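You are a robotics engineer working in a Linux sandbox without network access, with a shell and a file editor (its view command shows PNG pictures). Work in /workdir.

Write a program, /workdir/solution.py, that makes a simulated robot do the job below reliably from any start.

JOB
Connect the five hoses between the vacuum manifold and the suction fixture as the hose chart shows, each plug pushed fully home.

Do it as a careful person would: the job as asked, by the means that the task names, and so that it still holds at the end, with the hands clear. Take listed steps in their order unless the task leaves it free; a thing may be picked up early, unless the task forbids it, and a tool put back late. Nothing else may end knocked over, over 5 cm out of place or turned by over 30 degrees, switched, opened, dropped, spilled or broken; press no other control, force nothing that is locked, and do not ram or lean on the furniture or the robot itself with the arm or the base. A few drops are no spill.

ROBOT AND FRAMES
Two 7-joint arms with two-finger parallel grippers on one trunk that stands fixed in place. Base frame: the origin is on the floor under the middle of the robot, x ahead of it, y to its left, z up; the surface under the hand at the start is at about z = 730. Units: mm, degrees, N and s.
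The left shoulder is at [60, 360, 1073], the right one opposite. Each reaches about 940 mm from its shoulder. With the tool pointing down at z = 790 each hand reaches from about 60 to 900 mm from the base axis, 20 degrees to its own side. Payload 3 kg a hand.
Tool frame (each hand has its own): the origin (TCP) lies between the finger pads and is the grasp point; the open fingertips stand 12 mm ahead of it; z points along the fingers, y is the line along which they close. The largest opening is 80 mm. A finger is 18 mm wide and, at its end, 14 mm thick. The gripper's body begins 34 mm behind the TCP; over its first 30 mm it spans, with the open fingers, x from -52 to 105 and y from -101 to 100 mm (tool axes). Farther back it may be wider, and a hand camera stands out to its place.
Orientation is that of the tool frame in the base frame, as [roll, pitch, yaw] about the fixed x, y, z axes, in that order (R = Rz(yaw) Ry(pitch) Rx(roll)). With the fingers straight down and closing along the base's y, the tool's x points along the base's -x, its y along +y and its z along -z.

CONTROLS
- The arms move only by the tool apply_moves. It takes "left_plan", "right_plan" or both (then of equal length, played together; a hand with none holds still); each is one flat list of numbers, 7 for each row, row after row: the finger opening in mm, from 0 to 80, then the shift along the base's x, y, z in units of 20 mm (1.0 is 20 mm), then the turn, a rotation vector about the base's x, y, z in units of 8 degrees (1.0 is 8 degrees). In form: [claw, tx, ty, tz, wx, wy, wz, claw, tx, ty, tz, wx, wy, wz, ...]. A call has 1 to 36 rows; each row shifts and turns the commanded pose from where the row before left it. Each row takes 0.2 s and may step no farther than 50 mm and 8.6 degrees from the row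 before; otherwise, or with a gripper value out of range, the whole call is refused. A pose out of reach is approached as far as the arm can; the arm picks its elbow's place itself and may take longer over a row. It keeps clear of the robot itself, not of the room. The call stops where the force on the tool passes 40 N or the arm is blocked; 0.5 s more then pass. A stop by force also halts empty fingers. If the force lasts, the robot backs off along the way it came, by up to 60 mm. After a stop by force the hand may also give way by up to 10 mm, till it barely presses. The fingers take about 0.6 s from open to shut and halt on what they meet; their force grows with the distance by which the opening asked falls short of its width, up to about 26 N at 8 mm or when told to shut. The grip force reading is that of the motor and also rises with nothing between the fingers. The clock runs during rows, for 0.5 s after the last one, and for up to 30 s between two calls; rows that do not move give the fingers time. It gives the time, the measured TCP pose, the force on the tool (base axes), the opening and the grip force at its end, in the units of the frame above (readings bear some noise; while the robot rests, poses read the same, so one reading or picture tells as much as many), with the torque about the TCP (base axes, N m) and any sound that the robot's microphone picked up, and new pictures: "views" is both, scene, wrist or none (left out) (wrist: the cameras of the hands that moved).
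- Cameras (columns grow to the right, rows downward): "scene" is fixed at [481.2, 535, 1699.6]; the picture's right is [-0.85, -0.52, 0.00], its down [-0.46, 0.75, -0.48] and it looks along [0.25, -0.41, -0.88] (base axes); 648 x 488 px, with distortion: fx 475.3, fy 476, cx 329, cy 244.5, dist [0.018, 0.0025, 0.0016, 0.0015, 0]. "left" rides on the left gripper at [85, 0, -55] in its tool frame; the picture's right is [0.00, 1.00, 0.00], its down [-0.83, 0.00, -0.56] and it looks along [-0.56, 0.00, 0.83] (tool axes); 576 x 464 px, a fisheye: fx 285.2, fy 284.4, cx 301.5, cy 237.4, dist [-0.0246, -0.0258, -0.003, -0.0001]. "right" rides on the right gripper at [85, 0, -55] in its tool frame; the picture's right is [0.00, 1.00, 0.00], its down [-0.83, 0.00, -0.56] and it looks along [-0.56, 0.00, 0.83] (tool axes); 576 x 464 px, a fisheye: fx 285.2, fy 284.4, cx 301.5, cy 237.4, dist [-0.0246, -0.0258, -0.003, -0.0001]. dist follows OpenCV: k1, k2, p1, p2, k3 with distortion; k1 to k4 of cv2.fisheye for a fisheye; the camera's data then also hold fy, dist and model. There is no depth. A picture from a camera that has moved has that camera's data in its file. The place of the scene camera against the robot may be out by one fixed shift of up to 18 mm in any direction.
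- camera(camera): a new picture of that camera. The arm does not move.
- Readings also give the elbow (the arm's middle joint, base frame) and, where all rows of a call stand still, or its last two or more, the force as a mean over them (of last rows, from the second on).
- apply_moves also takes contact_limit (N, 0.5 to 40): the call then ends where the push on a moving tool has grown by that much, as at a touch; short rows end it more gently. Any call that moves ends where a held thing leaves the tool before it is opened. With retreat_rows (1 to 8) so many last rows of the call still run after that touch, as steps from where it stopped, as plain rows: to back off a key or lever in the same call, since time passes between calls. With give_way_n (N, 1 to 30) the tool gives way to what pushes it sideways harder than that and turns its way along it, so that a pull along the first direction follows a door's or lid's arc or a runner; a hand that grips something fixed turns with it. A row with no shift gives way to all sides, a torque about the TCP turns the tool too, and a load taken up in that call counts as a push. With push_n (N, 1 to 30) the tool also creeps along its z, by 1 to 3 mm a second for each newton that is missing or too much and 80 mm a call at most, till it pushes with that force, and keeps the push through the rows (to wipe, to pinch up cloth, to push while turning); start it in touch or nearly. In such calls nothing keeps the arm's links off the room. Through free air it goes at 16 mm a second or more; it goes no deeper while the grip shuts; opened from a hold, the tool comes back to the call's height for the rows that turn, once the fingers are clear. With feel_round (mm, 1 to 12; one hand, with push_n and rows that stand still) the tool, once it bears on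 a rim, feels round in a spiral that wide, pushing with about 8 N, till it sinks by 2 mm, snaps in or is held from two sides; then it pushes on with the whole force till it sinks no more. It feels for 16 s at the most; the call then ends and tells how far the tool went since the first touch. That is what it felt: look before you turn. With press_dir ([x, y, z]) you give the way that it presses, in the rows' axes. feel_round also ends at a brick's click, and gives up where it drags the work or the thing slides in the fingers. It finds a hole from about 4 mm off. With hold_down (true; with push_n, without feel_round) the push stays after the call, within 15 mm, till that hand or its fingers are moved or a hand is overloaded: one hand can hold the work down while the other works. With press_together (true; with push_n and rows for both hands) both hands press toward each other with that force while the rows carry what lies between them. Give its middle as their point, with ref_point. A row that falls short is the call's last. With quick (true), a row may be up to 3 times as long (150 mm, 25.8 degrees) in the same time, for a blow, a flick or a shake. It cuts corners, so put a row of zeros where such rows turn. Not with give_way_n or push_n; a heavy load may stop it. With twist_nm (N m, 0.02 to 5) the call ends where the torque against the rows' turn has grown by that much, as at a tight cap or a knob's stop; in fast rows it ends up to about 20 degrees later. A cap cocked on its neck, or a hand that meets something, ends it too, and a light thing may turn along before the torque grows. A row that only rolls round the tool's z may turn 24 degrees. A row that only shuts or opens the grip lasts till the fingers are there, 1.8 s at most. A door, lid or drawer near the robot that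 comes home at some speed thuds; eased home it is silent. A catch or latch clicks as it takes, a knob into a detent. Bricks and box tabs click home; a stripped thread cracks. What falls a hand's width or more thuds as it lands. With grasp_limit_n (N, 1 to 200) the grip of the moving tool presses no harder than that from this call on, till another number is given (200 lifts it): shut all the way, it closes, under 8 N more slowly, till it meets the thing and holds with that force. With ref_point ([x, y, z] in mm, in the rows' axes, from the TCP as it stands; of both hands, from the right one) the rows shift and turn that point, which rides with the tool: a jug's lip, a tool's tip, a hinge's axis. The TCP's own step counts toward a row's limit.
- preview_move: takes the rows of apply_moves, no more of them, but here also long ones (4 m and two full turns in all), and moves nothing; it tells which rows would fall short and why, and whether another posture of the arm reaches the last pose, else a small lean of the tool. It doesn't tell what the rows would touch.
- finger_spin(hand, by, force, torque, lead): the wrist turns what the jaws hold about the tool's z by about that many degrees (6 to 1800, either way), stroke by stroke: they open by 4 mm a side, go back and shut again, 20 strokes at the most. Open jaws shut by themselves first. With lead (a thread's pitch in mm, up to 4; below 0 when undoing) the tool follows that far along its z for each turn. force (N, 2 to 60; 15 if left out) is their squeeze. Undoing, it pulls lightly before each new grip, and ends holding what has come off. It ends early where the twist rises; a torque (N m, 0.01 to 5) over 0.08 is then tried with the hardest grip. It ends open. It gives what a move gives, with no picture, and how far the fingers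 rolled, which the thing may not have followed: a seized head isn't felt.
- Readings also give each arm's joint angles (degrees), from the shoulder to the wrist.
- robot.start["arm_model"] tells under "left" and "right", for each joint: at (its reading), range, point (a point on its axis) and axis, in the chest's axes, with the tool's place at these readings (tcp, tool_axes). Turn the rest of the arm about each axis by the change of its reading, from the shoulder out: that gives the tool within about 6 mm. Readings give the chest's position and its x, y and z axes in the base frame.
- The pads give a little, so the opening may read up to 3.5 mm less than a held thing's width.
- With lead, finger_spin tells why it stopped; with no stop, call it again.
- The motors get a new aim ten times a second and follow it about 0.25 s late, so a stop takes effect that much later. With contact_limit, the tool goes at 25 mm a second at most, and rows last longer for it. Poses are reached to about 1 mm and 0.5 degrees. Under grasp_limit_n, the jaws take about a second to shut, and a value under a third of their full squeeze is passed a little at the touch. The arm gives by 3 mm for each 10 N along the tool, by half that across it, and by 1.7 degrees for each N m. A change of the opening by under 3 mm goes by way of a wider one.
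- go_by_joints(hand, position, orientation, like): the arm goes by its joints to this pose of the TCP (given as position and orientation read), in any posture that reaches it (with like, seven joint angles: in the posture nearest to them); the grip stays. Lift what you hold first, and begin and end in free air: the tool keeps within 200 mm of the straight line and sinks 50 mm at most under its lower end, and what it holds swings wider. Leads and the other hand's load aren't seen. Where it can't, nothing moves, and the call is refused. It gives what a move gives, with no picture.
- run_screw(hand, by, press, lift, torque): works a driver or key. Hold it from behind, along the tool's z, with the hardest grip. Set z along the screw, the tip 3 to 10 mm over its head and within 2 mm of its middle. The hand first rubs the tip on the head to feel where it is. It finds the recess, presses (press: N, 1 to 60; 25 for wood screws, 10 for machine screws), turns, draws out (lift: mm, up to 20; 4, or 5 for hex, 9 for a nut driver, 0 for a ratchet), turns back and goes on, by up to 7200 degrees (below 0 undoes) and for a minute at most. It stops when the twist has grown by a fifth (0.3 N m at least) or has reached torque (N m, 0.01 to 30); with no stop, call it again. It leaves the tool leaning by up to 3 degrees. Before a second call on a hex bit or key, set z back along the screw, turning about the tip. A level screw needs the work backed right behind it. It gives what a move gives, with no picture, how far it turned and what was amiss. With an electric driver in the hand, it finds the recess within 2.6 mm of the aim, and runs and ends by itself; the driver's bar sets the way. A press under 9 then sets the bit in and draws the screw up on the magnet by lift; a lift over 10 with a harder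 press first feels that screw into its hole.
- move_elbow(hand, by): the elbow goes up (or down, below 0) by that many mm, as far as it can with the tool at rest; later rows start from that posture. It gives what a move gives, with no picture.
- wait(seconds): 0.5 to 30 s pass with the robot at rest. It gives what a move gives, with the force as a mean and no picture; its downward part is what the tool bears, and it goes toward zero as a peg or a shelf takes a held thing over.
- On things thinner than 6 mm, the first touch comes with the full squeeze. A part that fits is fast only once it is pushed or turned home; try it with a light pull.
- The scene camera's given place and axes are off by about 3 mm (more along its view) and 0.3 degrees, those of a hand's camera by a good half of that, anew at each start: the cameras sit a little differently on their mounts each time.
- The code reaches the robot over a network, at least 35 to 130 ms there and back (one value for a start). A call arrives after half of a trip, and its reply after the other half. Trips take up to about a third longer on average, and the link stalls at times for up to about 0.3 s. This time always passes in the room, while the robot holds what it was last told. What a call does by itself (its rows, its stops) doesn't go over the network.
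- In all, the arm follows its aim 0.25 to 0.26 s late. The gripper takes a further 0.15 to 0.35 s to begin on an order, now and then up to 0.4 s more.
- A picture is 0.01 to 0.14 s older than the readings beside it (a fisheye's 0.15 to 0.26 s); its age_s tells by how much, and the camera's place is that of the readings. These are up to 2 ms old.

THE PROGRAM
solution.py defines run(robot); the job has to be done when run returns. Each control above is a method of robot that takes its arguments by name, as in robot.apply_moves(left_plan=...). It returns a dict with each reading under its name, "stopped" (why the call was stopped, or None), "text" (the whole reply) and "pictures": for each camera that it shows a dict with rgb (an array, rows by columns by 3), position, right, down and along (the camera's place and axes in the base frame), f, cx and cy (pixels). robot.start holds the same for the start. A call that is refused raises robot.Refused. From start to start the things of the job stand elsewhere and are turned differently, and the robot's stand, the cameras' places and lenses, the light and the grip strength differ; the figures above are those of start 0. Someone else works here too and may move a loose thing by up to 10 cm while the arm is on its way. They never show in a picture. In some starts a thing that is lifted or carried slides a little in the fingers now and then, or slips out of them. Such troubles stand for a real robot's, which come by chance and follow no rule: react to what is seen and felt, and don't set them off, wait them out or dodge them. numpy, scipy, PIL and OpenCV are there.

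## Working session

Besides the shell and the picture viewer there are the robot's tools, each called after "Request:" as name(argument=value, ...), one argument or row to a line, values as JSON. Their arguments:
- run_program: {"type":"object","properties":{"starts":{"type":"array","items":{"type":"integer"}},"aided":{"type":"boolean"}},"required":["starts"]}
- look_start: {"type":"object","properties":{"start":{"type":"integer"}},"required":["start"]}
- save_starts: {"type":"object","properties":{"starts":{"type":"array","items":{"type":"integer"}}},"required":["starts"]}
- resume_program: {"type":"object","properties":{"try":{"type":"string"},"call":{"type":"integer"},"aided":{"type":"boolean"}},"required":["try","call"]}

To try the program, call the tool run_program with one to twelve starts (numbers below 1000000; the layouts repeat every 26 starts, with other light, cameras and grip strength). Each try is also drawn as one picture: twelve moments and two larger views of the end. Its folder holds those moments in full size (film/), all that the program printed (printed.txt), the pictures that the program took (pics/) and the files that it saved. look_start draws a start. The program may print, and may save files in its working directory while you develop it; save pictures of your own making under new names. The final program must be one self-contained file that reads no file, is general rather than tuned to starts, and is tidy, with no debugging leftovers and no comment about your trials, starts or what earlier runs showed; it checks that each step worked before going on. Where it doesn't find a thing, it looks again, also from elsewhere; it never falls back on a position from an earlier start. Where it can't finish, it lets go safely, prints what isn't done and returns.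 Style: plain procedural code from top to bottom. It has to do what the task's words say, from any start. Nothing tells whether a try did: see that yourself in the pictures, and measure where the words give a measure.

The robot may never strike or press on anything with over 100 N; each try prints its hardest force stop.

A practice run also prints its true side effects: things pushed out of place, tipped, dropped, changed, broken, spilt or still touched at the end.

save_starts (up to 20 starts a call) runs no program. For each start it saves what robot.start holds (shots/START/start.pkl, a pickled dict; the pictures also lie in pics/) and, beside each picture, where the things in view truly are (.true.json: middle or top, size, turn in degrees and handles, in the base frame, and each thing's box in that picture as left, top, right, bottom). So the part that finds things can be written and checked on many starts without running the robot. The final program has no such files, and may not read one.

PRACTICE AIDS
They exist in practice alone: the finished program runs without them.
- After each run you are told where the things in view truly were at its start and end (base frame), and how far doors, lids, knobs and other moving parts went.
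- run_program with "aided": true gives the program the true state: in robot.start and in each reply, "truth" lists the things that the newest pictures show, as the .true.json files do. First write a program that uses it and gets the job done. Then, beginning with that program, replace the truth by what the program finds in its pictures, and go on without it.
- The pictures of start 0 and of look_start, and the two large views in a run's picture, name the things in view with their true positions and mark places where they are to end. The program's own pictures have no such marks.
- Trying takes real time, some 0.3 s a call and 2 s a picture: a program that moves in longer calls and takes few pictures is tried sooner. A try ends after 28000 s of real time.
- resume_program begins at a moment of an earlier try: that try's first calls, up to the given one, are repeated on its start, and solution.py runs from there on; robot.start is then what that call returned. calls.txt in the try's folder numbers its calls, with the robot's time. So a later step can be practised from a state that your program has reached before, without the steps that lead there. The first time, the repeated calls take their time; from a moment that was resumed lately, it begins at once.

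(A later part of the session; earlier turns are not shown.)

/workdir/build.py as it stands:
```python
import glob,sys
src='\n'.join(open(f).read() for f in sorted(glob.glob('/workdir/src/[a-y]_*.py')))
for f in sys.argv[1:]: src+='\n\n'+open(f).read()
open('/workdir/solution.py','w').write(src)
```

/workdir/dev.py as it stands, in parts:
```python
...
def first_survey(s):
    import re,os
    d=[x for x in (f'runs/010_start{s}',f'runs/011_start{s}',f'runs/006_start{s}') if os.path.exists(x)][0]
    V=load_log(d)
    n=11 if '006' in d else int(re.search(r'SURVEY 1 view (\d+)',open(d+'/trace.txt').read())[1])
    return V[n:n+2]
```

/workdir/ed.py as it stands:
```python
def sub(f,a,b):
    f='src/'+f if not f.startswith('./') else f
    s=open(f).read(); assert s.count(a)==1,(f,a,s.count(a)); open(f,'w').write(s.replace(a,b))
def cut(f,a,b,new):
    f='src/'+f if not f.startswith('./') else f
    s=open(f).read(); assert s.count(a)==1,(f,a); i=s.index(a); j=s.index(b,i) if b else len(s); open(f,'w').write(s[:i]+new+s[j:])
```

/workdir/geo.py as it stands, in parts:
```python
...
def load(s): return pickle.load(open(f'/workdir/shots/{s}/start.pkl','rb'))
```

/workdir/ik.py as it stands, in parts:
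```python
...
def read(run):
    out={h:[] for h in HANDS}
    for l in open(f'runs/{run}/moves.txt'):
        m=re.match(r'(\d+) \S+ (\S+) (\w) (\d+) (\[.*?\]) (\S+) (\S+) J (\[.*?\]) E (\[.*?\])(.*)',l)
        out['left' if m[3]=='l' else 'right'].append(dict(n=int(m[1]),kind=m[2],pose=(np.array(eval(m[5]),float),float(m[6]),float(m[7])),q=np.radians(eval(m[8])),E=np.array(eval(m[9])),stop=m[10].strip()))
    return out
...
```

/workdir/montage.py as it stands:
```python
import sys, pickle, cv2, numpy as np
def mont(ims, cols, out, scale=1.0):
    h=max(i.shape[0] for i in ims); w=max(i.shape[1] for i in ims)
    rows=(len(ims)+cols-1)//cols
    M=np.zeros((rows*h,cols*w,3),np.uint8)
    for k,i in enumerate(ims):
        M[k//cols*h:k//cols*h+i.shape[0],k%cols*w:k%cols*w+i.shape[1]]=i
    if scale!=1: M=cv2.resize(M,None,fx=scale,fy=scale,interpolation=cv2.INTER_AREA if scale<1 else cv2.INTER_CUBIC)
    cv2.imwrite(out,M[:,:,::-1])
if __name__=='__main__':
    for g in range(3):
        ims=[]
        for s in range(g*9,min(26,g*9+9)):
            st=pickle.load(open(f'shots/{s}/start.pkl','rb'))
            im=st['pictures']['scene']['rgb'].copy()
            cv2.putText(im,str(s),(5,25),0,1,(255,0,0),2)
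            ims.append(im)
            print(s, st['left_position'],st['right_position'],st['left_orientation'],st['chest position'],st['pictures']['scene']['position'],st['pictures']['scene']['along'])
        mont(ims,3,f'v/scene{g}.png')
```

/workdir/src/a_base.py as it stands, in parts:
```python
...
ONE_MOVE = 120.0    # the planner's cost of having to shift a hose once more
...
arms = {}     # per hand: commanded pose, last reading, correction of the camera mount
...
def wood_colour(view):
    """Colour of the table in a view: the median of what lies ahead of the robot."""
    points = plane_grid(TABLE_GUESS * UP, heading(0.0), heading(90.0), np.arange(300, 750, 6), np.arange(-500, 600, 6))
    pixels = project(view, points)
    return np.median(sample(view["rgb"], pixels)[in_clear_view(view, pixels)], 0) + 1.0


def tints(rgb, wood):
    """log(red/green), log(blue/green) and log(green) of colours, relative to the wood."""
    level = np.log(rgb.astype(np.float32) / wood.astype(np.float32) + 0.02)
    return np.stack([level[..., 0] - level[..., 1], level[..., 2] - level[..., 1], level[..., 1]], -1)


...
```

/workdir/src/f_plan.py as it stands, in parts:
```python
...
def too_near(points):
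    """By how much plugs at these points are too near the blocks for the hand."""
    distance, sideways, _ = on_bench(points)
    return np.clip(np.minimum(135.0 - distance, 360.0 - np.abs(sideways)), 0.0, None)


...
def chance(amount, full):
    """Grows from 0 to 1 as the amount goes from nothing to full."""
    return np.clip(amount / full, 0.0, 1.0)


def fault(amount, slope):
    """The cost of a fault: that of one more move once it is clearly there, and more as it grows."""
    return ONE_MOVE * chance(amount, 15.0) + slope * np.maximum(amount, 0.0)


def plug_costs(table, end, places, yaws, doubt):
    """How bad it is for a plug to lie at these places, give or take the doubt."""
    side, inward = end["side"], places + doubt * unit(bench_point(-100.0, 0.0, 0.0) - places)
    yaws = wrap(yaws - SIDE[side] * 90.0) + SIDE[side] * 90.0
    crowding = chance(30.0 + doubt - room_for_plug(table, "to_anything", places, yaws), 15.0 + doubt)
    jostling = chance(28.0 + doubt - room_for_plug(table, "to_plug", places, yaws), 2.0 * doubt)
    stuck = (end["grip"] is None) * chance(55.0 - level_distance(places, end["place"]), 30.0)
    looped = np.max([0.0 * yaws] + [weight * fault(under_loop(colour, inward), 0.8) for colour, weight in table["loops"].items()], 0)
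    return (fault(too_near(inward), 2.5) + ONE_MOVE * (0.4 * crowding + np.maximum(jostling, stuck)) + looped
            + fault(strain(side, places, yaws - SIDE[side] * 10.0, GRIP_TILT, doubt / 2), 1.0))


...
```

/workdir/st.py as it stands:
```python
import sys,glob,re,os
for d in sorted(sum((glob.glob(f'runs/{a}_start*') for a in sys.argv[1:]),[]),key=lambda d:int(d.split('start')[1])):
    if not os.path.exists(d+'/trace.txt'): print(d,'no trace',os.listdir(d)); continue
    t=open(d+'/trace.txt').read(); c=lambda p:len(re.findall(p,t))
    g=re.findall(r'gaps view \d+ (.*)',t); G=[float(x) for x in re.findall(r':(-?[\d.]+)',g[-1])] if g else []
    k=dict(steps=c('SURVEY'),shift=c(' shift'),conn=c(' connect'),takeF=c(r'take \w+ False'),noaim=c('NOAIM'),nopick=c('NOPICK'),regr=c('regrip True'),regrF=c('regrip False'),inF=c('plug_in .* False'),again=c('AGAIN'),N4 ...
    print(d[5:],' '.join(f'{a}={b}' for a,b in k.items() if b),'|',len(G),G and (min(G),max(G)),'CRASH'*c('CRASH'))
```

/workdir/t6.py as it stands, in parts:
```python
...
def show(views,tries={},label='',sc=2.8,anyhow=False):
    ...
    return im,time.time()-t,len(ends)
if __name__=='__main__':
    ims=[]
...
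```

```bash
cd /workdir && cat dev.py | head -60; cat > t7.py <<'E'
import sys
exec(open('t6.py').read().split("if __name__")[0])
ims=[]
for s in map(int,sys.argv[1:]):
    V=first_survey(s)
    if s==15:
        for v in V: arms[v['hand']]['wood']=wood_colour(v); v['tints']=tints(v['rgb'],arms[v['hand']]['wood'])
    im,t,n=show(V,label=s,sc=1.9); im=im[:260].copy(); cv2.putText(im,str(s),(3,20),0,0.7,(0,0,0),2); ims.append(im); print(s,round(t,1),n,end=' | ')
mont(ims,2,'v/a.png')
E
python3 t7.py 10 11 14 2 5 9
```

```text
import glob,pickle,json,sys
for f in sorted(glob.glob('/workdir/src/[a-y]_*.py')): exec(compile(open(f).read(),f,'exec'))
from montage import mont
def load_log(d):
    LOG,b,a=pickle.load(open(f'{d}/log.pkl','rb'))
    bench.clear(); bench.update(b); seated.clear(); missed.clear()
    if not bench.get('chart'): bench['chart']={'left':dict(zip(COLOURS,range(5))),'right':dict(zip(COLOURS,(1,0,3,2,4)))}
    for h in HANDS: arms[h]=dict(mount=a[h][0],wood=a[h][1])
    out=[]
    for h,v,p,R in LOG:
        if v['rgb'].ndim<3: v['rgb']=cv2.imdecode(v['rgb'],1)
        v=remount(v,arms[h]['mount']); v['tints']=tints(v['rgb'],arms[h]['wood']); v['hand']=h; v['at']=p; v['at_axes']=R; out.append(v)
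    return out
PAL={'red':(255,40,40),'yellow':(255,230,0),'green':(0,200,60),'blue':(60,110,255),'white':(255,255,255),'brass':(170,90,0)}
def draw_table(T,plugs=(),traces=()):
    im=np.zeros(T['seen'].shape+(3,),np.float32)+T['seen'][...,None]*50
    for c,p in PAL.items(): im=im*(1-T[c][...,None])+T[c][...,None]*np.array(p)
    im=im.astype(np.uint8).copy()
    px=lambda p:(int(round(p[1]-T['corner'][1])),int(round(p[0]-T['corner'][0])))
    for p in plugs:
        c=strip(p['place'],p['yaw'],[-16,16],[-11,11])
        cv2.polylines(im,[np.array([px(c[0,0]),px(c[1,0]),px(p['place']+40*heading(p['yaw'])),px(c[1,1]),px(c[0,1])])],True,(255,0,255),1)
    for t in traces:
        for q in t: cv2.circle(im,px(q),1,(0,0,0),-1)
    return im[::-1,::-1].copy()
def truth_of(s):
    return json.load(open(glob.glob(f'shots/{s%26}/pics/*scene.true.json')[0] if glob.glob(f'shots/{s%26}/pics/*scene.true.json') else glob.glob(f'shots/{s%26}/*scene.true.json')[0]))

def ortho(views,sc=2.6,label=''):
    pts=plane_grid(bench_point(-60,540,8),heading(-90.),heading(180.),np.arange(0,1080,sc),np.arange(0,590,sc))
    a,b=[sample(v['rgb'],project(v,pts))*(200*np.array([1,.87,.7])/arms[v['hand']]['wood']/1.1) for v in views]
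    im=np.clip(np.where((on_bench(pts)[1]>0)[...,None],a,b),0,255).astype(np.uint8).copy()
    cv2.putText(im,str(label),(5,im.shape[0]-8),0,0.7,(0,0,0),2)
    return im
def opx(p,sc=2.6):
    q=np.asarray(p)-bench_point(-60,540,8); return int(round(-q[1]/sc)),int(round(-q[0]/sc))
def first_survey(s):
    import re,os
    d=[x for x in (f'runs/010_start{s}',f'runs/011_start{s}',f'runs/006_start{s}') if os.path.exists(x)][0]
    V=load_log(d)
    n=11 if '006' in d else int(re.search(r'SURVEY 1 view (\d+)',open(d+'/trace.txt').read())[1])
    return V[n:n+2]
b/b:394 10 1.8 10 | y/y:426 11 1.7 10 | b/y:509 14 2.1 10 | r/y:686 2 1.2 10 | b/y:602 5 2.1 10 | b/y:669 9 2.2 10 | 
```

View /workdir/v/a.png

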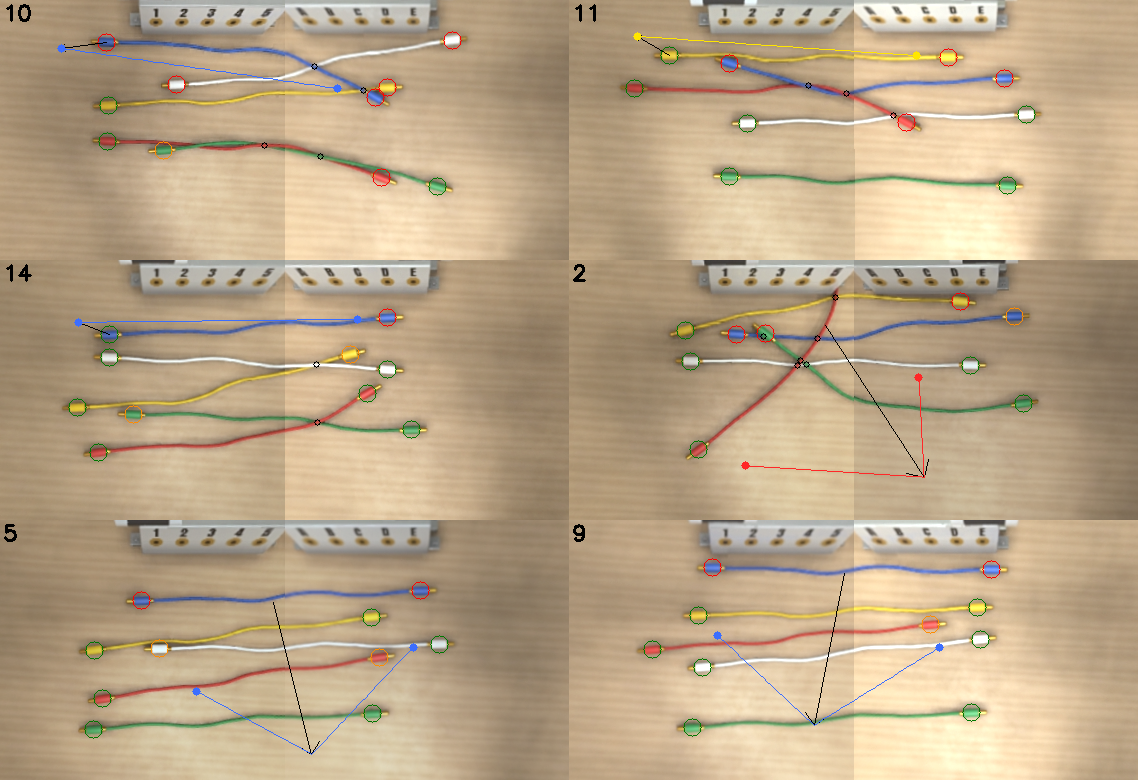

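```bash
cd /workdir && cp -r src old/src_v4a && python3 - <<'E'
from ed import *
sub('f_plan.py',"return (fault(too_near(inward), 2.5) + ONE_MOVE * (0.4 * crowding","return (fault(too_near(inward), 2.5) + ONE_MOVE * (2.0 * chance(too_near(places), 60.0) + 0.4 * crowding")
E
python3 t7.py 10 11 14 0 4 1
```

```text
b/b:487 10 1.7 10 | y/y:440 11 1.8 10 | b/y:711 14 2.2 10 | w/y:367 0 2.2 10 | y/b:49 4 2.4 10 | y/b:31 1 2.5 10 | 
```

View /workdir/v/a.png

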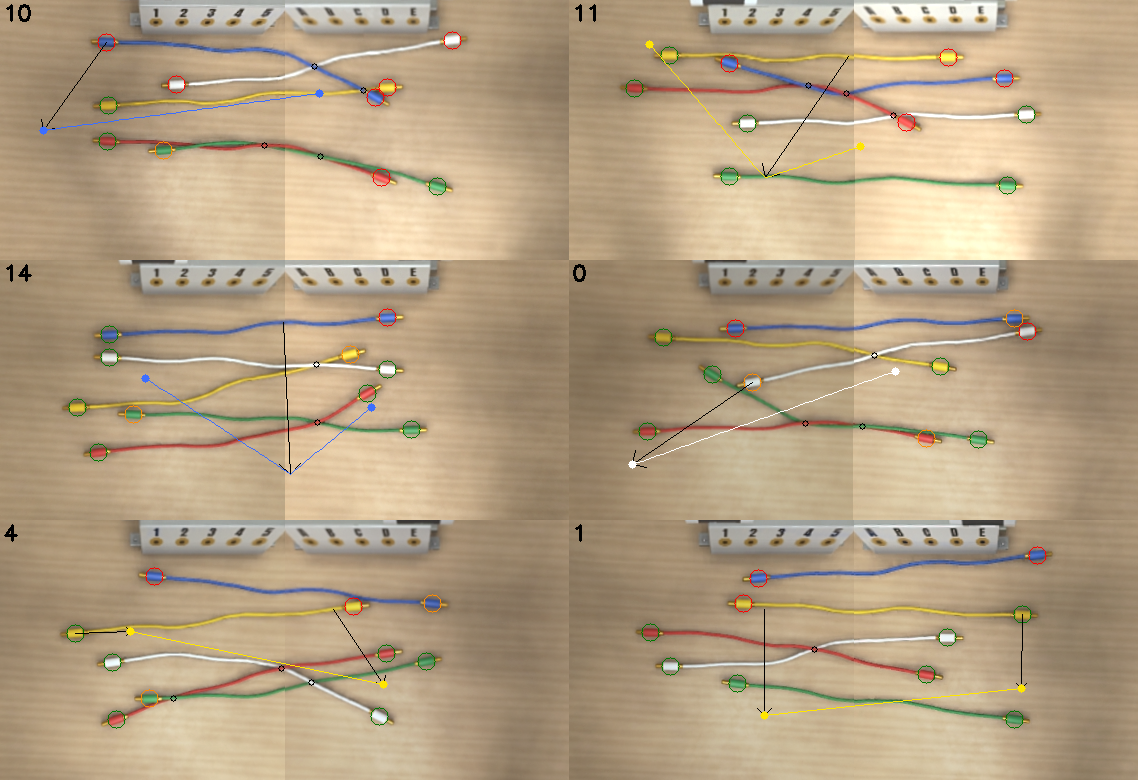

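```bash
cd /workdir && python3 build.py dbg.py && python3 -c "import ast;ast.parse(open('solution.py').read())" && wc solution.py
```

```text
 1662 10439 84914 solution.py
```

Request:
run_program(
  starts=[11,1,4,8,10,5,9,14],
  aided=true,
)

```text
start 11: the program ran to its end; ended at 1083 s after 612 calls; force stops 4, the hardest at 40 N; side effects: none; picture: runs/022_start11/film.png
truly, at the start (base frame, mm): red hose middle [589.0, 165.0, 735.0]; red hose plug middle [599.0, 432.0, 738.0], turned 177.0 degrees; red hose plug middle [528.0, -91.0, 738.0], turned -47.0 degrees; yellow hose middle [658.0, 99.0, 734.0]; yellow hose plug middle [661.0, 368.0, 738.0], turned 32.0 degrees; yellow hose plug middle [654.0, -170.0, 738.0], turned 28.0 degrees; green hose middle [420.0, -13.0, 734.0]; green hose plug middle [431.0, 256.0, 738.0], turned 2.0 degrees; green hose plug middle [409.0, -282.0, 738.0], turned 167.0 degrees; blue hose middle [607.0, -9.0, 735.0]; blue hose plug middle [647.0, 253.0, 738.0], turned -28.0 degrees; blue hose plug middle [613.0, -276.0, 738.0], turned -179.0 degrees; white hose middle [539.0, -48.0, 734.0]; white hose plug middle [532.0, 221.0, 738.0], turned 7.0 degrees; white hose plug middle [545.0, -317.0, 738.0], turned 175.0 degrees
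truly, at the end (base frame, mm): red hose middle [585.0, 81.0, 759.0]; red hose plug middle [696.0, 260.0, 770.0], turned -90.0 degrees; red hose plug middle [696.0, -95.0, 770.0], turned -83.0 degrees; yellow hose middle [569.0, 81.0, 756.0]; yellow hose plug middle [696.0, 215.0, 770.0], turned 90.0 degrees; yellow hose plug middle [696.0, -50.0, 770.0], turned 90.0 degrees; green hose middle [586.0, -7.0, 756.0]; green hose plug middle [696.0, 170.0, 770.0], turned 30.0 degrees; green hose plug middle [696.0, -185.0, 770.0], turned 65.0 degrees; blue hose middle [570.0, -13.0, 749.0]; blue hose plug middle [696.0, 125.0, 770.0], turned 96.0 degrees; blue hose plug middle [696.0, -140.0, 770.0], turned 73.0 degrees; white hose middle [576.0, -76.0, 751.0]; white hose plug middle [696.0, 80.0, 770.0], turned -87.0 degrees; white hose plug middle [696.0, -230.0, 770.0], turned -80.0 degrees

start 1: the program ran to its end; ended at 813 s after 430 calls; force stops 2, the hardest at 40 N; side effects: none; picture: runs/022_start1/film.png
truly, at the start (base frame, mm): red hose middle [623.0, 135.0, 735.0]; red hose plug middle [653.0, 402.0, 738.0], turned -2.0 degrees; red hose plug middle [572.0, -129.0, 738.0], turned 170.0 degrees; yellow hose middle [697.0, -40.0, 734.0]; yellow hose plug middle [708.0, 229.0, 738.0], turned 8.0 degrees; yellow hose plug middle [686.0, -309.0, 738.0], turned 65.0 degrees; green hose middle [522.0, -26.0, 734.0]; green hose plug middle [556.0, 240.0, 738.0], turned -2.0 degrees; green hose plug middle [488.0, -293.0, 738.0], turned 157.0 degrees; blue hose middle [778.0, -68.0, 734.0]; blue hose plug middle [756.0, 200.0, 738.0], turned 19.0 degrees; blue hose plug middle [800.0, -336.0, 738.0], turned 16.0 degrees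; white hose middle [617.0, 99.0, 734.0]; white hose plug middle [590.0, 365.0, 738.0], turned 3.0 degrees; white hose plug middle [643.0, -168.0, 738.0], turned 6.0 degrees
truly, at the end (base frame, mm): red hose middle [687.0, 83.0, 749.0]; red hose plug middle [796.0, 260.0, 770.0], turned -89.0 degrees; red hose plug middle [796.0, -95.0, 770.0], turned -90.0 degrees; yellow hose middle [668.0, 85.0, 750.0]; yellow hose plug middle [796.0, 215.0, 770.0], turned -90.0 degrees; yellow hose plug middle [796.0, -50.0, 770.0], turned -91.0 degrees; green hose middle [686.0, -8.0, 756.0]; green hose plug middle [796.0, 170.0, 770.0], turned -38.0 degrees; green hose plug middle [796.0, -185.0, 770.0], turned 91.0 degrees; blue hose middle [668.0, -5.0, 755.0]; blue hose plug middle [796.0, 125.0, 770.0], turned -94.0 degrees; blue hose plug middle [796.0, -140.0, 770.0], turned 88.0 degrees; white hose middle [677.0, -74.0, 749.0]; white hose plug middle [796.0, 80.0, 770.0], turned -77.0 degrees; white hose plug middle [796.0, -230.0, 770.0], turned 92.0 degrees

start 4: the program ran to its end; ended at 744 s after 401 calls; force stops 0; side effects: none; picture: runs/022_start4/film.png
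truly, at the start (base frame, mm): red hose middle [563.0, 81.0, 736.0]; red hose plug middle [487.0, 338.0, 738.0], turned 19.0 degrees; red hose plug middle [614.0, -183.0, 738.0], turned -172.0 degrees; yellow hose middle [677.0, 147.0, 734.0]; yellow hose plug middle [652.0, 415.0, 738.0], turned 15.0 degrees; yellow hose plug middle [702.0, -121.0, 738.0], turned 70.0 degrees; green hose middle [552.0, 7.0, 734.0]; green hose plug middle [528.0, 274.0, 739.0], turned -156.0 degrees; green hose plug middle [598.0, -258.0, 738.0], turned 11.0 degrees; blue hose middle [734.0, -1.0, 734.0]; blue hose plug middle [760.0, 266.0, 738.0], turned 8.0 degrees; blue hose plug middle [708.0, -269.0, 738.0], turned 6.0 degrees; white hose middle [580.0, 81.0, 735.0]; white hose plug middle [596.0, 345.0, 738.0], turned -172.0 degrees; white hose plug middle [492.0, -169.0, 738.0], turned -38.0 degrees
truly, at the end (base frame, mm): red hose middle [685.0, 82.0, 758.0]; red hose plug middle [796.0, 260.0, 770.0], turned -93.0 degrees; red hose plug middle [796.0, -95.0, 770.0], turned -96.0 degrees; yellow hose middle [669.0, 84.0, 750.0]; yellow hose plug middle [796.0, 215.0, 770.0], turned 89.0 degrees; yellow hose plug middle [796.0, -50.0, 770.0], turned 90.0 degrees; green hose middle [686.0, -9.0, 760.0]; green hose plug middle [796.0, 170.0, 770.0], turned -86.0 degrees; green hose plug middle [796.0, -185.0, 770.0], turned 92.0 degrees; blue hose middle [669.0, -6.0, 748.0]; blue hose plug middle [796.0, 125.0, 770.0], turned -59.0 degrees; blue hose plug middle [796.0, -140.0, 770.0], turned -95.0 degrees; white hose middle [676.0, -76.0, 756.0]; white hose plug middle [796.0, 80.0, 770.0], turned 93.0 degrees; white hose plug middle [796.0, -230.0, 770.0], turned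 84.0 degrees

start 8: the program ran to its end; ended at 881 s after 475 calls; force stops 0; side effects: none; picture: runs/022_start8/film.png
truly, at the start (base frame, mm): red hose middle [693.0, 190.0, 734.0]; red hose plug middle [678.0, 458.0, 738.0], turned 25.0 degrees; red hose plug middle [708.0, -79.0, 738.0], turned 14.0 degrees; yellow hose middle [594.0, 141.0, 734.0]; yellow hose plug middle [555.0, 407.0, 738.0], turned 18.0 degrees; yellow hose plug middle [632.0, -126.0, 738.0], turned 75.0 degrees; green hose middle [462.0, 86.0, 734.0]; green hose plug middle [413.0, 351.0, 738.0], turned 15.0 degrees; green hose plug middle [510.0, -178.0, 738.0], turned -180.0 degrees; blue hose middle [726.0, -5.0, 734.0]; blue hose plug middle [714.0, 263.0, 738.0], turned 16.0 degrees; blue hose plug middle [737.0, -274.0, 738.0], turned 14.0 degrees; white hose middle [539.0, 65.0, 734.0]; white hose plug middle [517.0, 333.0, 738.0], turned 9.0 degrees; white hose plug middle [561.0, -204.0, 738.0], turned 174.0 degrees
truly, at the end (base frame, mm): red hose middle [635.0, 131.0, 761.0]; red hose plug middle [746.0, 310.0, 770.0], turned -89.0 degrees; red hose plug middle [746.0, -45.0, 770.0], turned -90.0 degrees; yellow hose middle [619.0, 131.0, 753.0]; yellow hose plug middle [746.0, 265.0, 770.0], turned 90.0 degrees; yellow hose plug middle [746.0, 0.0, 770.0], turned 90.0 degrees; green hose middle [636.0, 44.0, 762.0]; green hose plug middle [746.0, 220.0, 770.0], turned 108.0 degrees; green hose plug middle [746.0, -135.0, 770.0], turned -84.0 degrees; blue hose middle [618.0, 43.0, 751.0]; blue hose plug middle [746.0, 175.0, 770.0], turned -90.0 degrees; blue hose plug middle [746.0, -90.0, 770.0], turned -90.0 degrees; white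 hose middle [625.0, -24.0, 753.0]; white hose plug middle [746.0, 130.0, 770.0], turned -78.0 degrees; white hose plug middle [746.0, -180.0, 770.0], turned -84.0 degrees

start 10: the program ran to its end; ended at 1470 s after 796 calls; force stops 0; side effects: none; picture: runs/022_start10/film.png
truly, at the start (base frame, mm): red hose middle [482.0, 186.0, 735.0]; red hose plug middle [499.0, 454.0, 738.0], turned -2.0 degrees; red hose plug middle [427.0, -74.0, 738.0], turned 159.0 degrees; yellow hose middle [583.0, 184.0, 734.0]; yellow hose plug middle [567.0, 453.0, 738.0], turned -179.0 degrees; yellow hose plug middle [600.0, -84.0, 738.0], turned 10.0 degrees; green hose middle [470.0, 83.0, 737.0]; green hose plug middle [482.0, 349.0, 738.0], turned 4.0 degrees; green hose plug middle [411.0, -179.0, 738.0], turned 165.0 degrees; blue hose middle [662.0, 191.0, 736.0]; blue hose plug middle [687.0, 457.0, 738.0], turned -1.0 degrees; blue hose plug middle [579.0, -61.0, 739.0], turned 180.0 degrees; white hose middle [644.0, 59.0, 734.0]; white hose plug middle [606.0, 324.0, 738.0], turned 7.0 degrees; white hose plug middle [690.0, -206.0, 738.0], turned 35.0 degrees
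truly, at the end (base frame, mm): red hose middle [586.0, 180.0, 760.0]; red hose plug middle [696.0, 360.0, 770.0], turned 88.0 degrees; red hose plug middle [696.0, 5.0, 770.0], turned 89.0 degrees; yellow hose middle [568.0, 182.0, 749.0]; yellow hose plug middle [696.0, 315.0, 770.0], turned -89.0 degrees; yellow hose plug middle [696.0, 50.0, 770.0], turned -91.0 degrees; green hose middle [585.0, 96.0, 765.0]; green hose plug middle [696.0, 270.0, 770.0], turned -98.0 degrees; green hose plug middle [696.0, -85.0, 770.0], turned -87.0 degrees; blue hose middle [568.0, 94.0, 749.0]; blue hose plug middle [696.0, 225.0, 770.0], turned -90.0 degrees; blue hose plug middle [696.0, -40.0, 770.0], turned -91.0 degrees; white hose middle [576.0, 23.0, 757.0]; white hose plug middle [696.0, 180.0, 770.0], turned 97.0 degrees; white hose plug middle [696.0, -130.0, 770.0], turned 82.0 degrees

start 5: the program ran to its end; ended at 629 s after 336 calls; force stops 0; side effects: none; picture: runs/022_start5/film.png
truly, at the start (base frame, mm): red hose middle [566.0, 97.0, 734.0]; red hose plug middle [526.0, 363.0, 738.0], turned 30.0 degrees; red hose plug middle [606.0, -169.0, 738.0], turned 20.0 degrees; yellow hose middle [651.0, 113.0, 734.0]; yellow hose plug middle [620.0, 380.0, 738.0], turned 16.0 degrees; yellow hose plug middle [683.0, -154.0, 738.0], turned 81.0 degrees; green hose middle [483.0, 112.0, 734.0]; green hose plug middle [468.0, 380.0, 738.0], turned 8.0 degrees; green hose plug middle [498.0, -157.0, 738.0], turned 173.0 degrees; blue hose middle [723.0, 22.0, 734.0]; blue hose plug middle [713.0, 290.0, 738.0], turned 16.0 degrees; blue hose plug middle [732.0, -247.0, 738.0], turned 13.0 degrees; white hose middle [627.0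, -12.0, 734.0]; white hose plug middle [622.0, 257.0, 738.0], turned 6.0 degrees; white hose plug middle [631.0, -281.0, 738.0], turned 169.0 degrees
truly, at the end (base frame, mm): red hose middle [686.0, 81.0, 760.0]; red hose plug middle [796.0, 260.0, 770.0], turned 79.0 degrees; red hose plug middle [796.0, -95.0, 770.0], turned 73.0 degrees; yellow hose middle [669.0, 81.0, 747.0]; yellow hose plug middle [796.0, 215.0, 770.0], turned -37.0 degrees; yellow hose plug middle [796.0, -50.0, 770.0], turned 92.0 degrees; green hose middle [687.0, -9.0, 755.0]; green hose plug middle [796.0, 170.0, 770.0], turned -88.0 degrees; green hose plug middle [796.0, -185.0, 770.0], turned -89.0 degrees; blue hose middle [669.0, -7.0, 748.0]; blue hose plug middle [796.0, 125.0, 770.0], turned -86.0 degrees; blue hose plug middle [796.0, -140.0, 770.0], turned -104.0 degrees; white hose middle [676.0, -75.0, 752.0]; white hose plug middle [796.0, 80.0, 770.0], turned -79.0 degrees; white hose plug middle [796.0, -230.0, 770.0], turned 94.0 degrees

start 9: the program ran to its end; ended at 612 s after 339 calls; force stops 0; side effects: none; picture: runs/022_start9/film.png
truly, at the start (base frame, mm): red hose middle [593.0, 182.0, 734.0]; red hose plug middle [570.0, 450.0, 738.0], turned 27.0 degrees; red hose plug middle [617.0, -86.0, 738.0], turned 16.0 degrees; yellow hose middle [643.0, 95.0, 734.0]; yellow hose plug middle [636.0, 364.0, 738.0], turned 11.0 degrees; yellow hose plug middle [650.0, -174.0, 738.0], turned 65.0 degrees; green hose middle [436.0, 106.0, 734.0]; green hose plug middle [422.0, 375.0, 738.0], turned 8.0 degrees; green hose plug middle [450.0, -162.0, 738.0], turned 173.0 degrees; blue hose middle [723.0, 68.0, 734.0]; blue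 hose plug middle [726.0, 337.0, 738.0], turned 13.0 degrees; blue hose plug middle [721.0, -201.0, 738.0], turned 11.0 degrees; white hose middle [564.0, 87.0, 734.0]; white hose plug middle [537.0, 355.0, 738.0], turned 10.0 degrees; white hose plug middle [590.0, -180.0, 738.0], turned 175.0 degrees
truly, at the end (base frame, mm): red hose middle [637.0, 132.0, 754.0]; red hose plug middle [746.0, 310.0, 770.0], turned 91.0 degrees; red hose plug middle [746.0, -45.0, 770.0], turned 84.0 degrees; yellow hose middle [619.0, 133.0, 747.0]; yellow hose plug middle [746.0, 265.0, 770.0], turned 84.0 degrees; yellow hose plug middle [746.0, 0.0, 770.0], turned -101.0 degrees; green hose middle [636.0, 42.0, 758.0]; green hose plug middle [746.0, 220.0, 770.0], turned 97.0 degrees; green hose plug middle [746.0, -135.0, 770.0], turned 89.0 degrees; blue hose middle [618.0, 44.0, 750.0]; blue hose plug middle [746.0, 175.0, 770.0], turned -91.0 degrees; blue hose plug middle [746.0, -90.0, 770.0], turned -84.0 degrees; white hose middle [627.0, -24.0, 750.0]; white hose plug middle [746.0, 130.0, 770.0], turned 96.0 degrees; white hose plug middle [746.0, -180.0, 770.0], turned 88.0 degrees

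start 14: the program ran to its end; ended at 793 s after 427 calls; force stops 1, the hardest at 40 N; side effects: none; picture: runs/022_start14/film.png
truly, at the start (base frame, mm): red hose middle [534.0, 155.0, 736.0]; red hose plug middle [501.0, 421.0, 738.0], turned -172.0 degrees; red hose plug middle [616.0, -96.0, 738.0], turned 29.0 degrees; yellow hose middle [625.0, 197.0, 734.0]; yellow hose plug middle [587.0, 462.0, 738.0], turned 151.0 degrees; yellow hose plug middle [688.0, -64.0, 738.0], turned 17.0 degrees; green hose middle [561.0, 88.0, 734.0]; green hose plug middle [574.0, 357.0, 738.0], turned -1.0 degrees; green hose plug middle [544.0, -180.0, 738.0], turned -180.0 degrees; blue hose middle [741.0, 133.0, 734.0]; blue hose plug middle [725.0, 401.0, 738.0], turned 17.0 degrees; blue hose plug middle [757.0, -136.0, 738.0], turned 15.0 degrees; white hose middle [672.0, 133.0, 736.0]; white hose plug middle [682.0, 402.0, 739.0], turned -156.0 degrees; white hose plug middle [658.0, -136.0, 738.0], turned -5.0 degrees
truly, at the end (base frame, mm): red hose middle [685.0, 132.0, 756.0]; red hose plug middle [796.0, 310.0, 770.0], turned -89.0 degrees; red hose plug middle [796.0, -45.0, 770.0], turned -90.0 degrees; yellow hose middle [680.0, 100.0, 748.0]; yellow hose plug middle [796.0, 265.0, 770.0], turned -86.0 degrees; yellow hose plug middle [796.0, 0.0, 770.0], turned 105.0 degrees; green hose middle [686.0, 42.0, 757.0]; green hose plug middle [796.0, 220.0, 770.0], turned 88.0 degrees; green hose plug middle [796.0, -135.0, 770.0], turned -85.0 degrees; blue hose middle [668.0, 44.0, 756.0]; blue hose plug middle [796.0, 175.0, 770.0], turned 91.0 degrees; blue hose plug middle [796.0, -90.0, 770.0], turned -89.0 degrees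; white hose middle [681.0, -5.0, 752.0]; white hose plug middle [796.0, 130.0, 770.0], turned -90.0 degrees; white hose plug middle [796.0, -180.0, 770.0], turned -91.0 degrees
```

```bash
cd /workdir && cp -r src old/src_v4b && python3 st.py 022; for s in 11 1 14; do echo == $s; grep -n -B4 -A3 "passed its" runs/022_start$s/trace.txt | cut -c1-200; done; grep -h "NOSWING\|SHORT\|END\|blocked" runs/022_*/trace.txt | cut -c1-200
```

```text
022_start1 steps=11 shift=2 conn=5 takeF=2 regr=1 N40=2 | 10 (-1.5, -0.25) 
022_start4 steps=9 shift=2 conn=5 regr=2 again=2 | 10 (-1.0, 0.25) 
022_start5 steps=7 shift=1 conn=5 regr=1 again=1 | 10 (-1.5, 0.0) 
022_start8 steps=13 shift=5 conn=5 takeF=2 regr=2 short=1 lost=1 new=1 shared=2 | 10 (-1.0, 0.25) 
022_start9 steps=7 shift=1 conn=5 regr=2 | 10 (-1.75, 0.25) 
022_start10 steps=25 shift=10 conn=9 takeF=3 noaim=2 nopick=4 regr=3 regrF=4 again=1 | 10 (-1.0, 0.25) 
022_start11 steps=17 shift=6 conn=8 takeF=3 nopick=3 regr=2 N40=4 | 10 (-1.0, 0.0) 
022_start14 steps=10 shift=2 conn=6 takeF=1 nopick=1 regr=1 N40=1 | 10 (-1.25, 0.0) 
== 11
74-SURVEY 9 view 59 n 2 call,t (282, None)
75-  ends lr^(313,339) rr(365,-190) ly^(233,396) ry^(280,-55) lg(280,236) rg(297,-295) lw(217,196) rw(219,-335) r<y y<r g<y
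76- connect white [('left', 'left', 89), ('right', 'right', -95)]
77-   located view 61 ([216.1, 196.6, 10.8], 'moved', [1.1, 0.4], 0)
78:     . left [217.0, 191.7, 15.7] the force on the tool passed its limit at 40 N (the readings F [0, 0, 0] o 22.0
79-   take left True tilt 18.0 h 14.7 ('shut', 14.6, 'at', [217.0, 191.7, 15.7])
80-   located view 63 ([217.5, -333.9, 9.5], 'moved', [1.7, 1.2], 1)
81:     . right [176.1, -418.5, 141.2] the force on the tool passed its limit at 40 N (the readings F [0, 1, 0] o 21.6
82-   take right False tilt 18.0 h 14.7 None
83-   NOPICK ('right', 'white')
84-  gaps view 65 lb:-0.25 rb:-0.5
--
143-   located view 105 ([211.6, 322.2, 8.5], 'moved', [0.6, -1.0], -2)
144-     . left [210.0, 315.9, 15.6] touch F [0, 0, 1] o 21.7
145-   take left True tilt 18.0 h 14.7 ('shut', 14.4, 'at', [210.7, 317.0, 15.6])
146-   located view 107 ([288.9, -189.6, 8.1], 'moved', [1.0, -0.2], -2)
147:     . right [246.3, -267.0, 140.3] the force on the tool passed its limit at 40 N (the readings F [-1, 2, 1] o 29.0
148:     . right [245.5, -269.4, 139.9] the force on the tool passed its limit at 40 N (the readings F [-1, 0, -1] o 29.0
149-   take right False tilt 18.0 h 14.7 None
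150-   NOPICK ('right', 'red')
151-  gaps view 109 ly:0.0 lg:-0.5 lb:-0.25 lw:-0.25 ry:-0.25 rg:-1.0 rb:-0.75 rw:-1.0
== 1
27- plans b/r:89
28- lift lb L len 90 open 20.0 [169, -3, 12] -96 to [345, 92] -72 
29- lift rb R len 0 open 22.0 [10, -394, 16] -45 to [215, -310] -72 
30-   located view 31 ([168.9, -2.6, 8.4], 'moved', [0.5, -0.0], 0)
31:     . left [168.1, -2.0, 13.4] the force on the tool passed its limit at 40 N (the readings F [0, 1, 1] o 17.5
32-   take left False tilt 0.0 h 12.5 ('shut', 17.5, 'at', [168.1, -2.0, 13.4])
33-SURVEY 5 view 33 n 2 call,t (131, 242.7)
34-  ends lr(152,385) rr(231,-139) ly(317,210) ry(263,-318) lg(251,221) rg(318,-306) lb-(162,87) rb(11,-395) lw(221,346) rw^(146,-179) g<y w<rb
--
63-   located view 53 ([131.1, -178.0, 9.8], 'moved', [0.9, -0.0], -1)
64-   take right True tilt 0.0 h 16.5 ('shut', 14.7, 'at', [132.0, -179.3, 17.5])
65-   regrip True [137, -184] -77 ('shut', 14.9, 'at', [138.0, -180.6, 16.1])
66-   located view 55 ([221.3, 341.9, 10.3], 'moved', [0.1, -3.6], 3)
67:     . left [222.1, 335.3, 15.8] the force on the tool passed its limit at 40 N (the readings F [1, -1, 0] o 15.4
68-   take left True tilt 18.0 h 14.7 ('shut', 15.4, 'at', [222.1, 335.3, 15.8])
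69-     . left [19.8, 64.5, 47.8] it sank and bears again, or is held from two sides [6.1, 0.2, 0.7] snap F [-1, 0, 0] o 14.9
70-   plug_in left white True
== 14
76- connect blue [('left', 'left', 87), ('right', 'right', -81)]
77-   located view 63 ([338.3, 469.6, 9.3], 'moved', [0.5, -1.8], 0)
78-   take left True tilt 18.0 h 14.7 ('shut', 15.0, 'at', [336.6, 464.6, 14.5])
79-   located view 65 ([342.2, -61.1, 8.8], 'moved', [1.0, -3.1], 1)
80:     . right [341.6, -54.7, 141.9] the force on the tool passed its limit at 40 N (the readings F [1, 0, 1] o 25.5
81-   take right False tilt 18.0 h 14.7 None
82-   NOPICK ('right', 'blue')
83-  gaps view 67 lr:-0.5 ly:0.25 lg:0.0 lw:0.0 rr:-0.5 ry:0.0 rg:-0.75 rw:-1.0
END (430, 812.8) rss 352
   NOSWING left [29, 185, 180] [90, 0] it found no way there; nothing moved
END (796, 1470.1) rss 347
END (612, 1083.5) rss 350
END (427, 792.7) rss 320
END (401, 743.6) rss 309
   NOSWING left [29, 185, 180] [90, 0] it found no way there; nothing moved
END (336, 628.8) rss 306
   NOSWING left [580, -457, 180] [-90, 0] it found no way there; nothing moved
     . left [540.1, -359.4, 199.0] SHORT 121 F [1, -1, 0] o 19.8
END (475, 880.5) rss 352
END (339, 611.9) rss 308
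```

```bash
cd /workdir && ls runs/022_start11 | head -20; for s in 11 1 14; do echo == $s; grep -B5 -A2 "passed its" runs/022_start$s/moves.txt | cut -c1-220; done; grep -m3 "passed its" runs/022_start11/calls.txt
```

```text
calls.txt
film
film.png
log.pkl
moves.txt
pics
printed.txt
solution.py
trace.txt
truth.pkl
== 11
290 506.4 go_by l 0 [541, 291, 908] 0 -15 J [16, 5, -8, 140, 1, 35, 96] E [166, 343, 1381] 
291 508.1 apply l 6 [542, 291, 870] 89 0 J [15, 10, -7, 140, 3, 30, 95] E [193, 335, 1373] 
293 509.9 apply l 6 [438, 294, 870] 89 0 J [16, -3, -7, 159, -1, 25, 99] E [122, 354, 1391] 
295 514.0 apply l 3 [489, 206, 869] 88 18 J [-76, -43, 104, 139, 37, 45, 89] E [78, 117, 1292] 
296 516.5 apply l 6 [493, 207, 770] 88 18 J [-90, -50, 124, 135, 48, 35, 85] E [130, 86, 1245] 
297 519.0 apply l 9 [489, 208, 745] 88 18 J [-94, -51, 128, 134, 50, 32, 84] E [142, 88, 1231] stopped in row 9 (left hand): the force on the tool passed its limit at 40 N (the readings
298 520.1 apply l 1 [489, 208, 745] 88 18 J [-94, -51, 128, 134, 50, 32, 84] E [142, 88, 1231] 
299 522.5 go_by r 0 [430, -395, 909] 0 0 J [-32, -14, 30, 161, 13, 32, 80] E [74, -321, 1396] 
300 524.2 apply r 6 [429, -394, 868] -95 0 J [-35, -6, 32, 161, 7, 24, 85] E [115, -348, 1392] 
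302 526.0 apply r 6 [530, -403, 870] -95 0 J [-36, 9, 29, 143, -9, 29, 96] E [182, -400, 1373] 
304 528.9 apply r 3 [530, -403, 870] -94 18 J [16, 9, -20, 143, 7, 29, 84] E [189, -351, 1374] stopped in row 1 (left hand): the force on the tool passed its limit at 40 N (the readings
305 530.1 apply r 1 [530, -404, 870] -95 0 J [16, 9, -20, 143, 7, 29, 85] E [189, -351, 1374] 
306 531.0 apply r 2 [529, -404, 901] -95 0 J [16, 4, -21, 143, 3, 33, 87] E [165, -358, 1385] 
--
521 918.4 apply l 9 [496, 332, 744] 94 18 J [51, 35, -36, 143, 13, 15, 100] E [242, 208, 1293] stopped in row 9 (left hand): the force on the tool changed by as much as was asked; the c
522 919.4 apply l 1 [495, 333, 744] 94 18 J [51, 35, -36, 143, 13, 15, 100] E [246, 209, 1294] 
523 922.0 go_by r 0 [364, -252, 909] 0 -15 J [-12, -26, 39, 168, 28, 36, 93] E [-8, -291, 1384] 
524 923.8 apply r 6 [365, -250, 868] -93 0 J [-16, -15, 43, 169, 25, 25, 95] E [51, -301, 1394] 
526 925.6 apply r 6 [462, -257, 869] -93 0 J [-31, 1, 45, 154, -2, 25, 109] E [146, -344, 1385] 
528 929.5 apply r 3 [460, -251, 869] -94 18 J [93, 5, -76, 153, 8, 26, 102] E [138, -308, 1387] stopped in row 2 (left hand): the force on the tool passed its limit at 40 N (the readings
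529 930.0 apply r 1 [460, -254, 869] -92 1 J [93, 4, -76, 154, 8, 26, 102] E [140, -312, 1386] stopped in row 1 (left hand): the force on the tool passed its limit at 40 N (the readings
530 931.0 apply r 2 [460, -254, 899] -93 1 J [74, -8, -61, 153, -15, 32, 118] E [128, -382, 1392] 
531 932.2 apply r 1 [461, -254, 907] -93 1 J [68, -9, -54, 153, -14, 34, 118] E [121, -388, 1394] 
== 1
121 230.0 apply l 6 [579, -65, 870] -96 0 J [38, 35, 2, 99, -1, 46, -55] E [256, 204, 1286] 
123 232.0 apply l 6 [678, -77, 869] -96 0 J [34, 51, 2, 70, -2, 59, -60] E [304, 188, 1203] 
125 233.9 apply l 3 [636, 12, 868] -96 0 J [31, 36, 0, 99, 0, 45, -64] E [275, 232, 1283] 
126 235.9 apply l 7 [635, 11, 766] -96 0 J [30, 47, 1, 96, -1, 37, -64] E [307, 214, 1228] 
127 238.3 apply l 9 [638, 13, 742] -96 0 J [30, 50, 1, 94, -1, 36, -64] E [316, 210, 1214] 
128 239.4 apply l 1 [638, 14, 742] -96 0 J [30, 50, 1, 94, -1, 36, -64] E [316, 210, 1214] stopped in row 1 (left hand): the force on the tool passed its limit at 40 N (the readings
129 240.3 apply l 1 [638, 14, 742] -95 0 J [30, 50, 1, 94, -1, 36, -64] E [316, 210, 1214] 
130 241.3 apply l 2 [637, 12, 773] -95 0 J [30, 46, 1, 96, -2, 38, -63] E [306, 219, 1232] 
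--
255 472.8 apply l 6 [628, 446, 870] 94 0 J [-3, 22, -5, 122, 4, 37, 83] E [251, 379, 1337] 
257 474.8 apply l 6 [528, 438, 866] 94 0 J [-2, 9, -7, 143, 2, 28, 84] E [189, 376, 1371] 
259 476.5 apply l 3 [587, 354, 870] 97 18 J [18, 18, -14, 128, -21, 41, 119] E [227, 325, 1351] 
260 478.4 apply l 6 [586, 353, 771] 97 18 J [24, 32, -20, 127, -15, 28, 118] E [282, 290, 1297] 
261 481.0 apply l 10 [585, 350, 744] 97 18 J [37, 39, -30, 126, 4, 24, 106] E [290, 239, 1271] 
262 482.1 apply l 1 [584, 351, 745] 97 18 J [37, 39, -30, 127, 4, 24, 106] E [290, 240, 1272] stopped in row 1 (left hand): the force on the tool passed its limit at 40 N (the readings
263 486.6 apply l 19 [692, 82, 804] 0 18 J [28, 41, -5, 106, -14, 17, 38] E [302, 236, 1255] 
263 486.6 apply r 19 [691, -241, 806] 0 18 J [8, 35, 1, 118, -21, 9, 29] E [308, -327, 1283] 
== 14
320 610.3 apply l 10 [468, 529, 744] 88 18 J [11, 32, -32, 146, -35, 1, 107] E [288, 358, 1306] 
321 611.5 apply l 1 [468, 529, 744] 88 18 J [11, 32, -32, 146, -35, 1, 107] E [289, 356, 1307] 
322 614.7 go_by r 0 [426, -80, 911] 0 -15 J [34, 1, 4, 145, 0, 34, 119] E [128, -309, 1389] 
323 616.5 apply r 6 [428, -80, 870] -81 0 J [41, 7, -4, 145, 1, 28, 118] E [152, -287, 1379] 
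325 618.5 apply r 6 [525, -65, 868] -81 0 J [37, 19, -5, 127, 3, 35, 111] E [208, -257, 1345] 
327 620.5 apply r 3 [464, 10, 872] -80 18 J [92, 31, -47, 120, 12, 49, 118] E [115, -150, 1317] stopped in row 3 (left hand): the force on the tool passed its limit at 40 N (the readings
328 621.3 apply r 1 [465, 10, 872] -80 17 J [92, 31, -47, 120, 12, 49, 118] E [115, -148, 1315] 
329 622.3 apply r 2 [464, 9, 901] -80 17 J [99, 31, -55, 120, 14, 53, 116] E [93, -151, 1321] 
```

```bash
cd /workdir && cat > t8.py <<'E'
import glob,re,pickle,numpy as np
for d in sorted(glob.glob('runs/022_*'))+sorted(glob.glob('runs/015_*')):
    try: b=pickle.load(open(d+'/log.pkl','rb'))[1]
    except Exception: continue
    L=open(d+'/trace.txt').read().split('\n'); T=b['table']; out=[]
    for i,l in enumerate(L):
        m=re.search(r"take (\w+) (\w+) tilt ([\d.]+) h ([\d.]+) \('shut', ([\d.]+), 'at', \[.*, ([\d.]+)\]",l)
        if m and float(m[4]) in (14.7,12.5):
            t='T' if 'touch' in L[i-1] else 'X' if 'passed its' in L[i-1] else ''
            out.append('%s%.1f%s'%(m[1][0],float(m[6])+T-730-(14.2 if float(m[3]) else 12),t))
    print(d[5:],'%.1f'%(T-730),*out)
E
python3 t8.py; grep -m1 -h "passed its" runs/022_start11/printed.txt runs/022_start11/calls.txt; sed -n 297p runs/022_start11/calls.txt | cut -c1-400
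```

```text
022_start1 -1.2 l1.3 l0.3 l0.2X r0.2 r0.6 l0.3 r0.3 l0.4X l0.3T r0.3T l0.4 r0.1 l0.3T r1.6
022_start10 0.4 r0.6 l0.4T r0.7 l1.7 r0.3 r0.5 l0.3 r1.7 r2.7 l1.2 l1.9 r1.4 l1.5 r1.1
022_start11 -1.1 l0.3 r0.2 l0.2 l0.4X l0.3 r0.6T l0.8T r0.3T l0.4T l0.2 r0.5T l0.3T l0.2T r0.3T
022_start14 -0.1 l0.6 l0.2 r0.4 l2.1 l0.1 r0.4 l1.0 l0.3 l0.2 r0.4 l0.2 l0.6 r0.4 l0.3 r0.3T
022_start4 0.3 r0.7 l1.5 l0.2 l0.3 r2.6 l1.2 r1.9 r0.3 l1.6 r0.5T
022_start5 0.5 l1.4 l1.2 r1.2 r1.0 l0.6 r0.6 l1.1 r0.1 l1.3 r1.5
022_start8 0.4 l1.9 r1.9 r1.9 l1.2 r0.2 r0.5 l0.3 r0.4 l1.5 r0.3
022_start9 0.7 l0.5 r0.3 l1.3 l1.8 r0.4 l0.4 r1.2 l1.4 r1.1
015_start0 1.0 r2.4 r1.7 l1.6 l1.0 r2.3 l0.2 r0.8 l2.4 r2.9 l1.5 r3.4
015_start11 -0.9 r0.3 r0.2 l0.3T r0.1T r0.4 r0.4T r0.4T r1.2 r0.6T l0.2T r0.1
015_start12 -0.1 l0.9 l0.4 l0.1 r1.1 l1.5 r1.2 r0.3 l0.3 r0.6
015_start13 1.3 l2.6 r1.4 r1.9 r1.8 l2.4 l1.8 r2.2 l1.8 r1.4
015_start2 0.0 r0.4 l0.3 r0.3 l1.5 r0.2T l1.6 r0.3T l1.5 r2.4 l1.1 r0.5 l1.9 r2.7
015_start3 0.1 r0.3 r0.3 r3.0 l0.2 l0.2 r0.4 l0.1 r3.8 l0.3 r0.3
015_start6 -0.6 r0.4 r0.5T r1.3 l0.2 l0.2 r0.3 l0.3T l0.1 r0.8
015_start7 -0.3 r0.3 l0.4 r0.7 l1.0 r0.2 l0.4 r0.3 l1.2 r0.4
297 519.0 s apply_moves
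```

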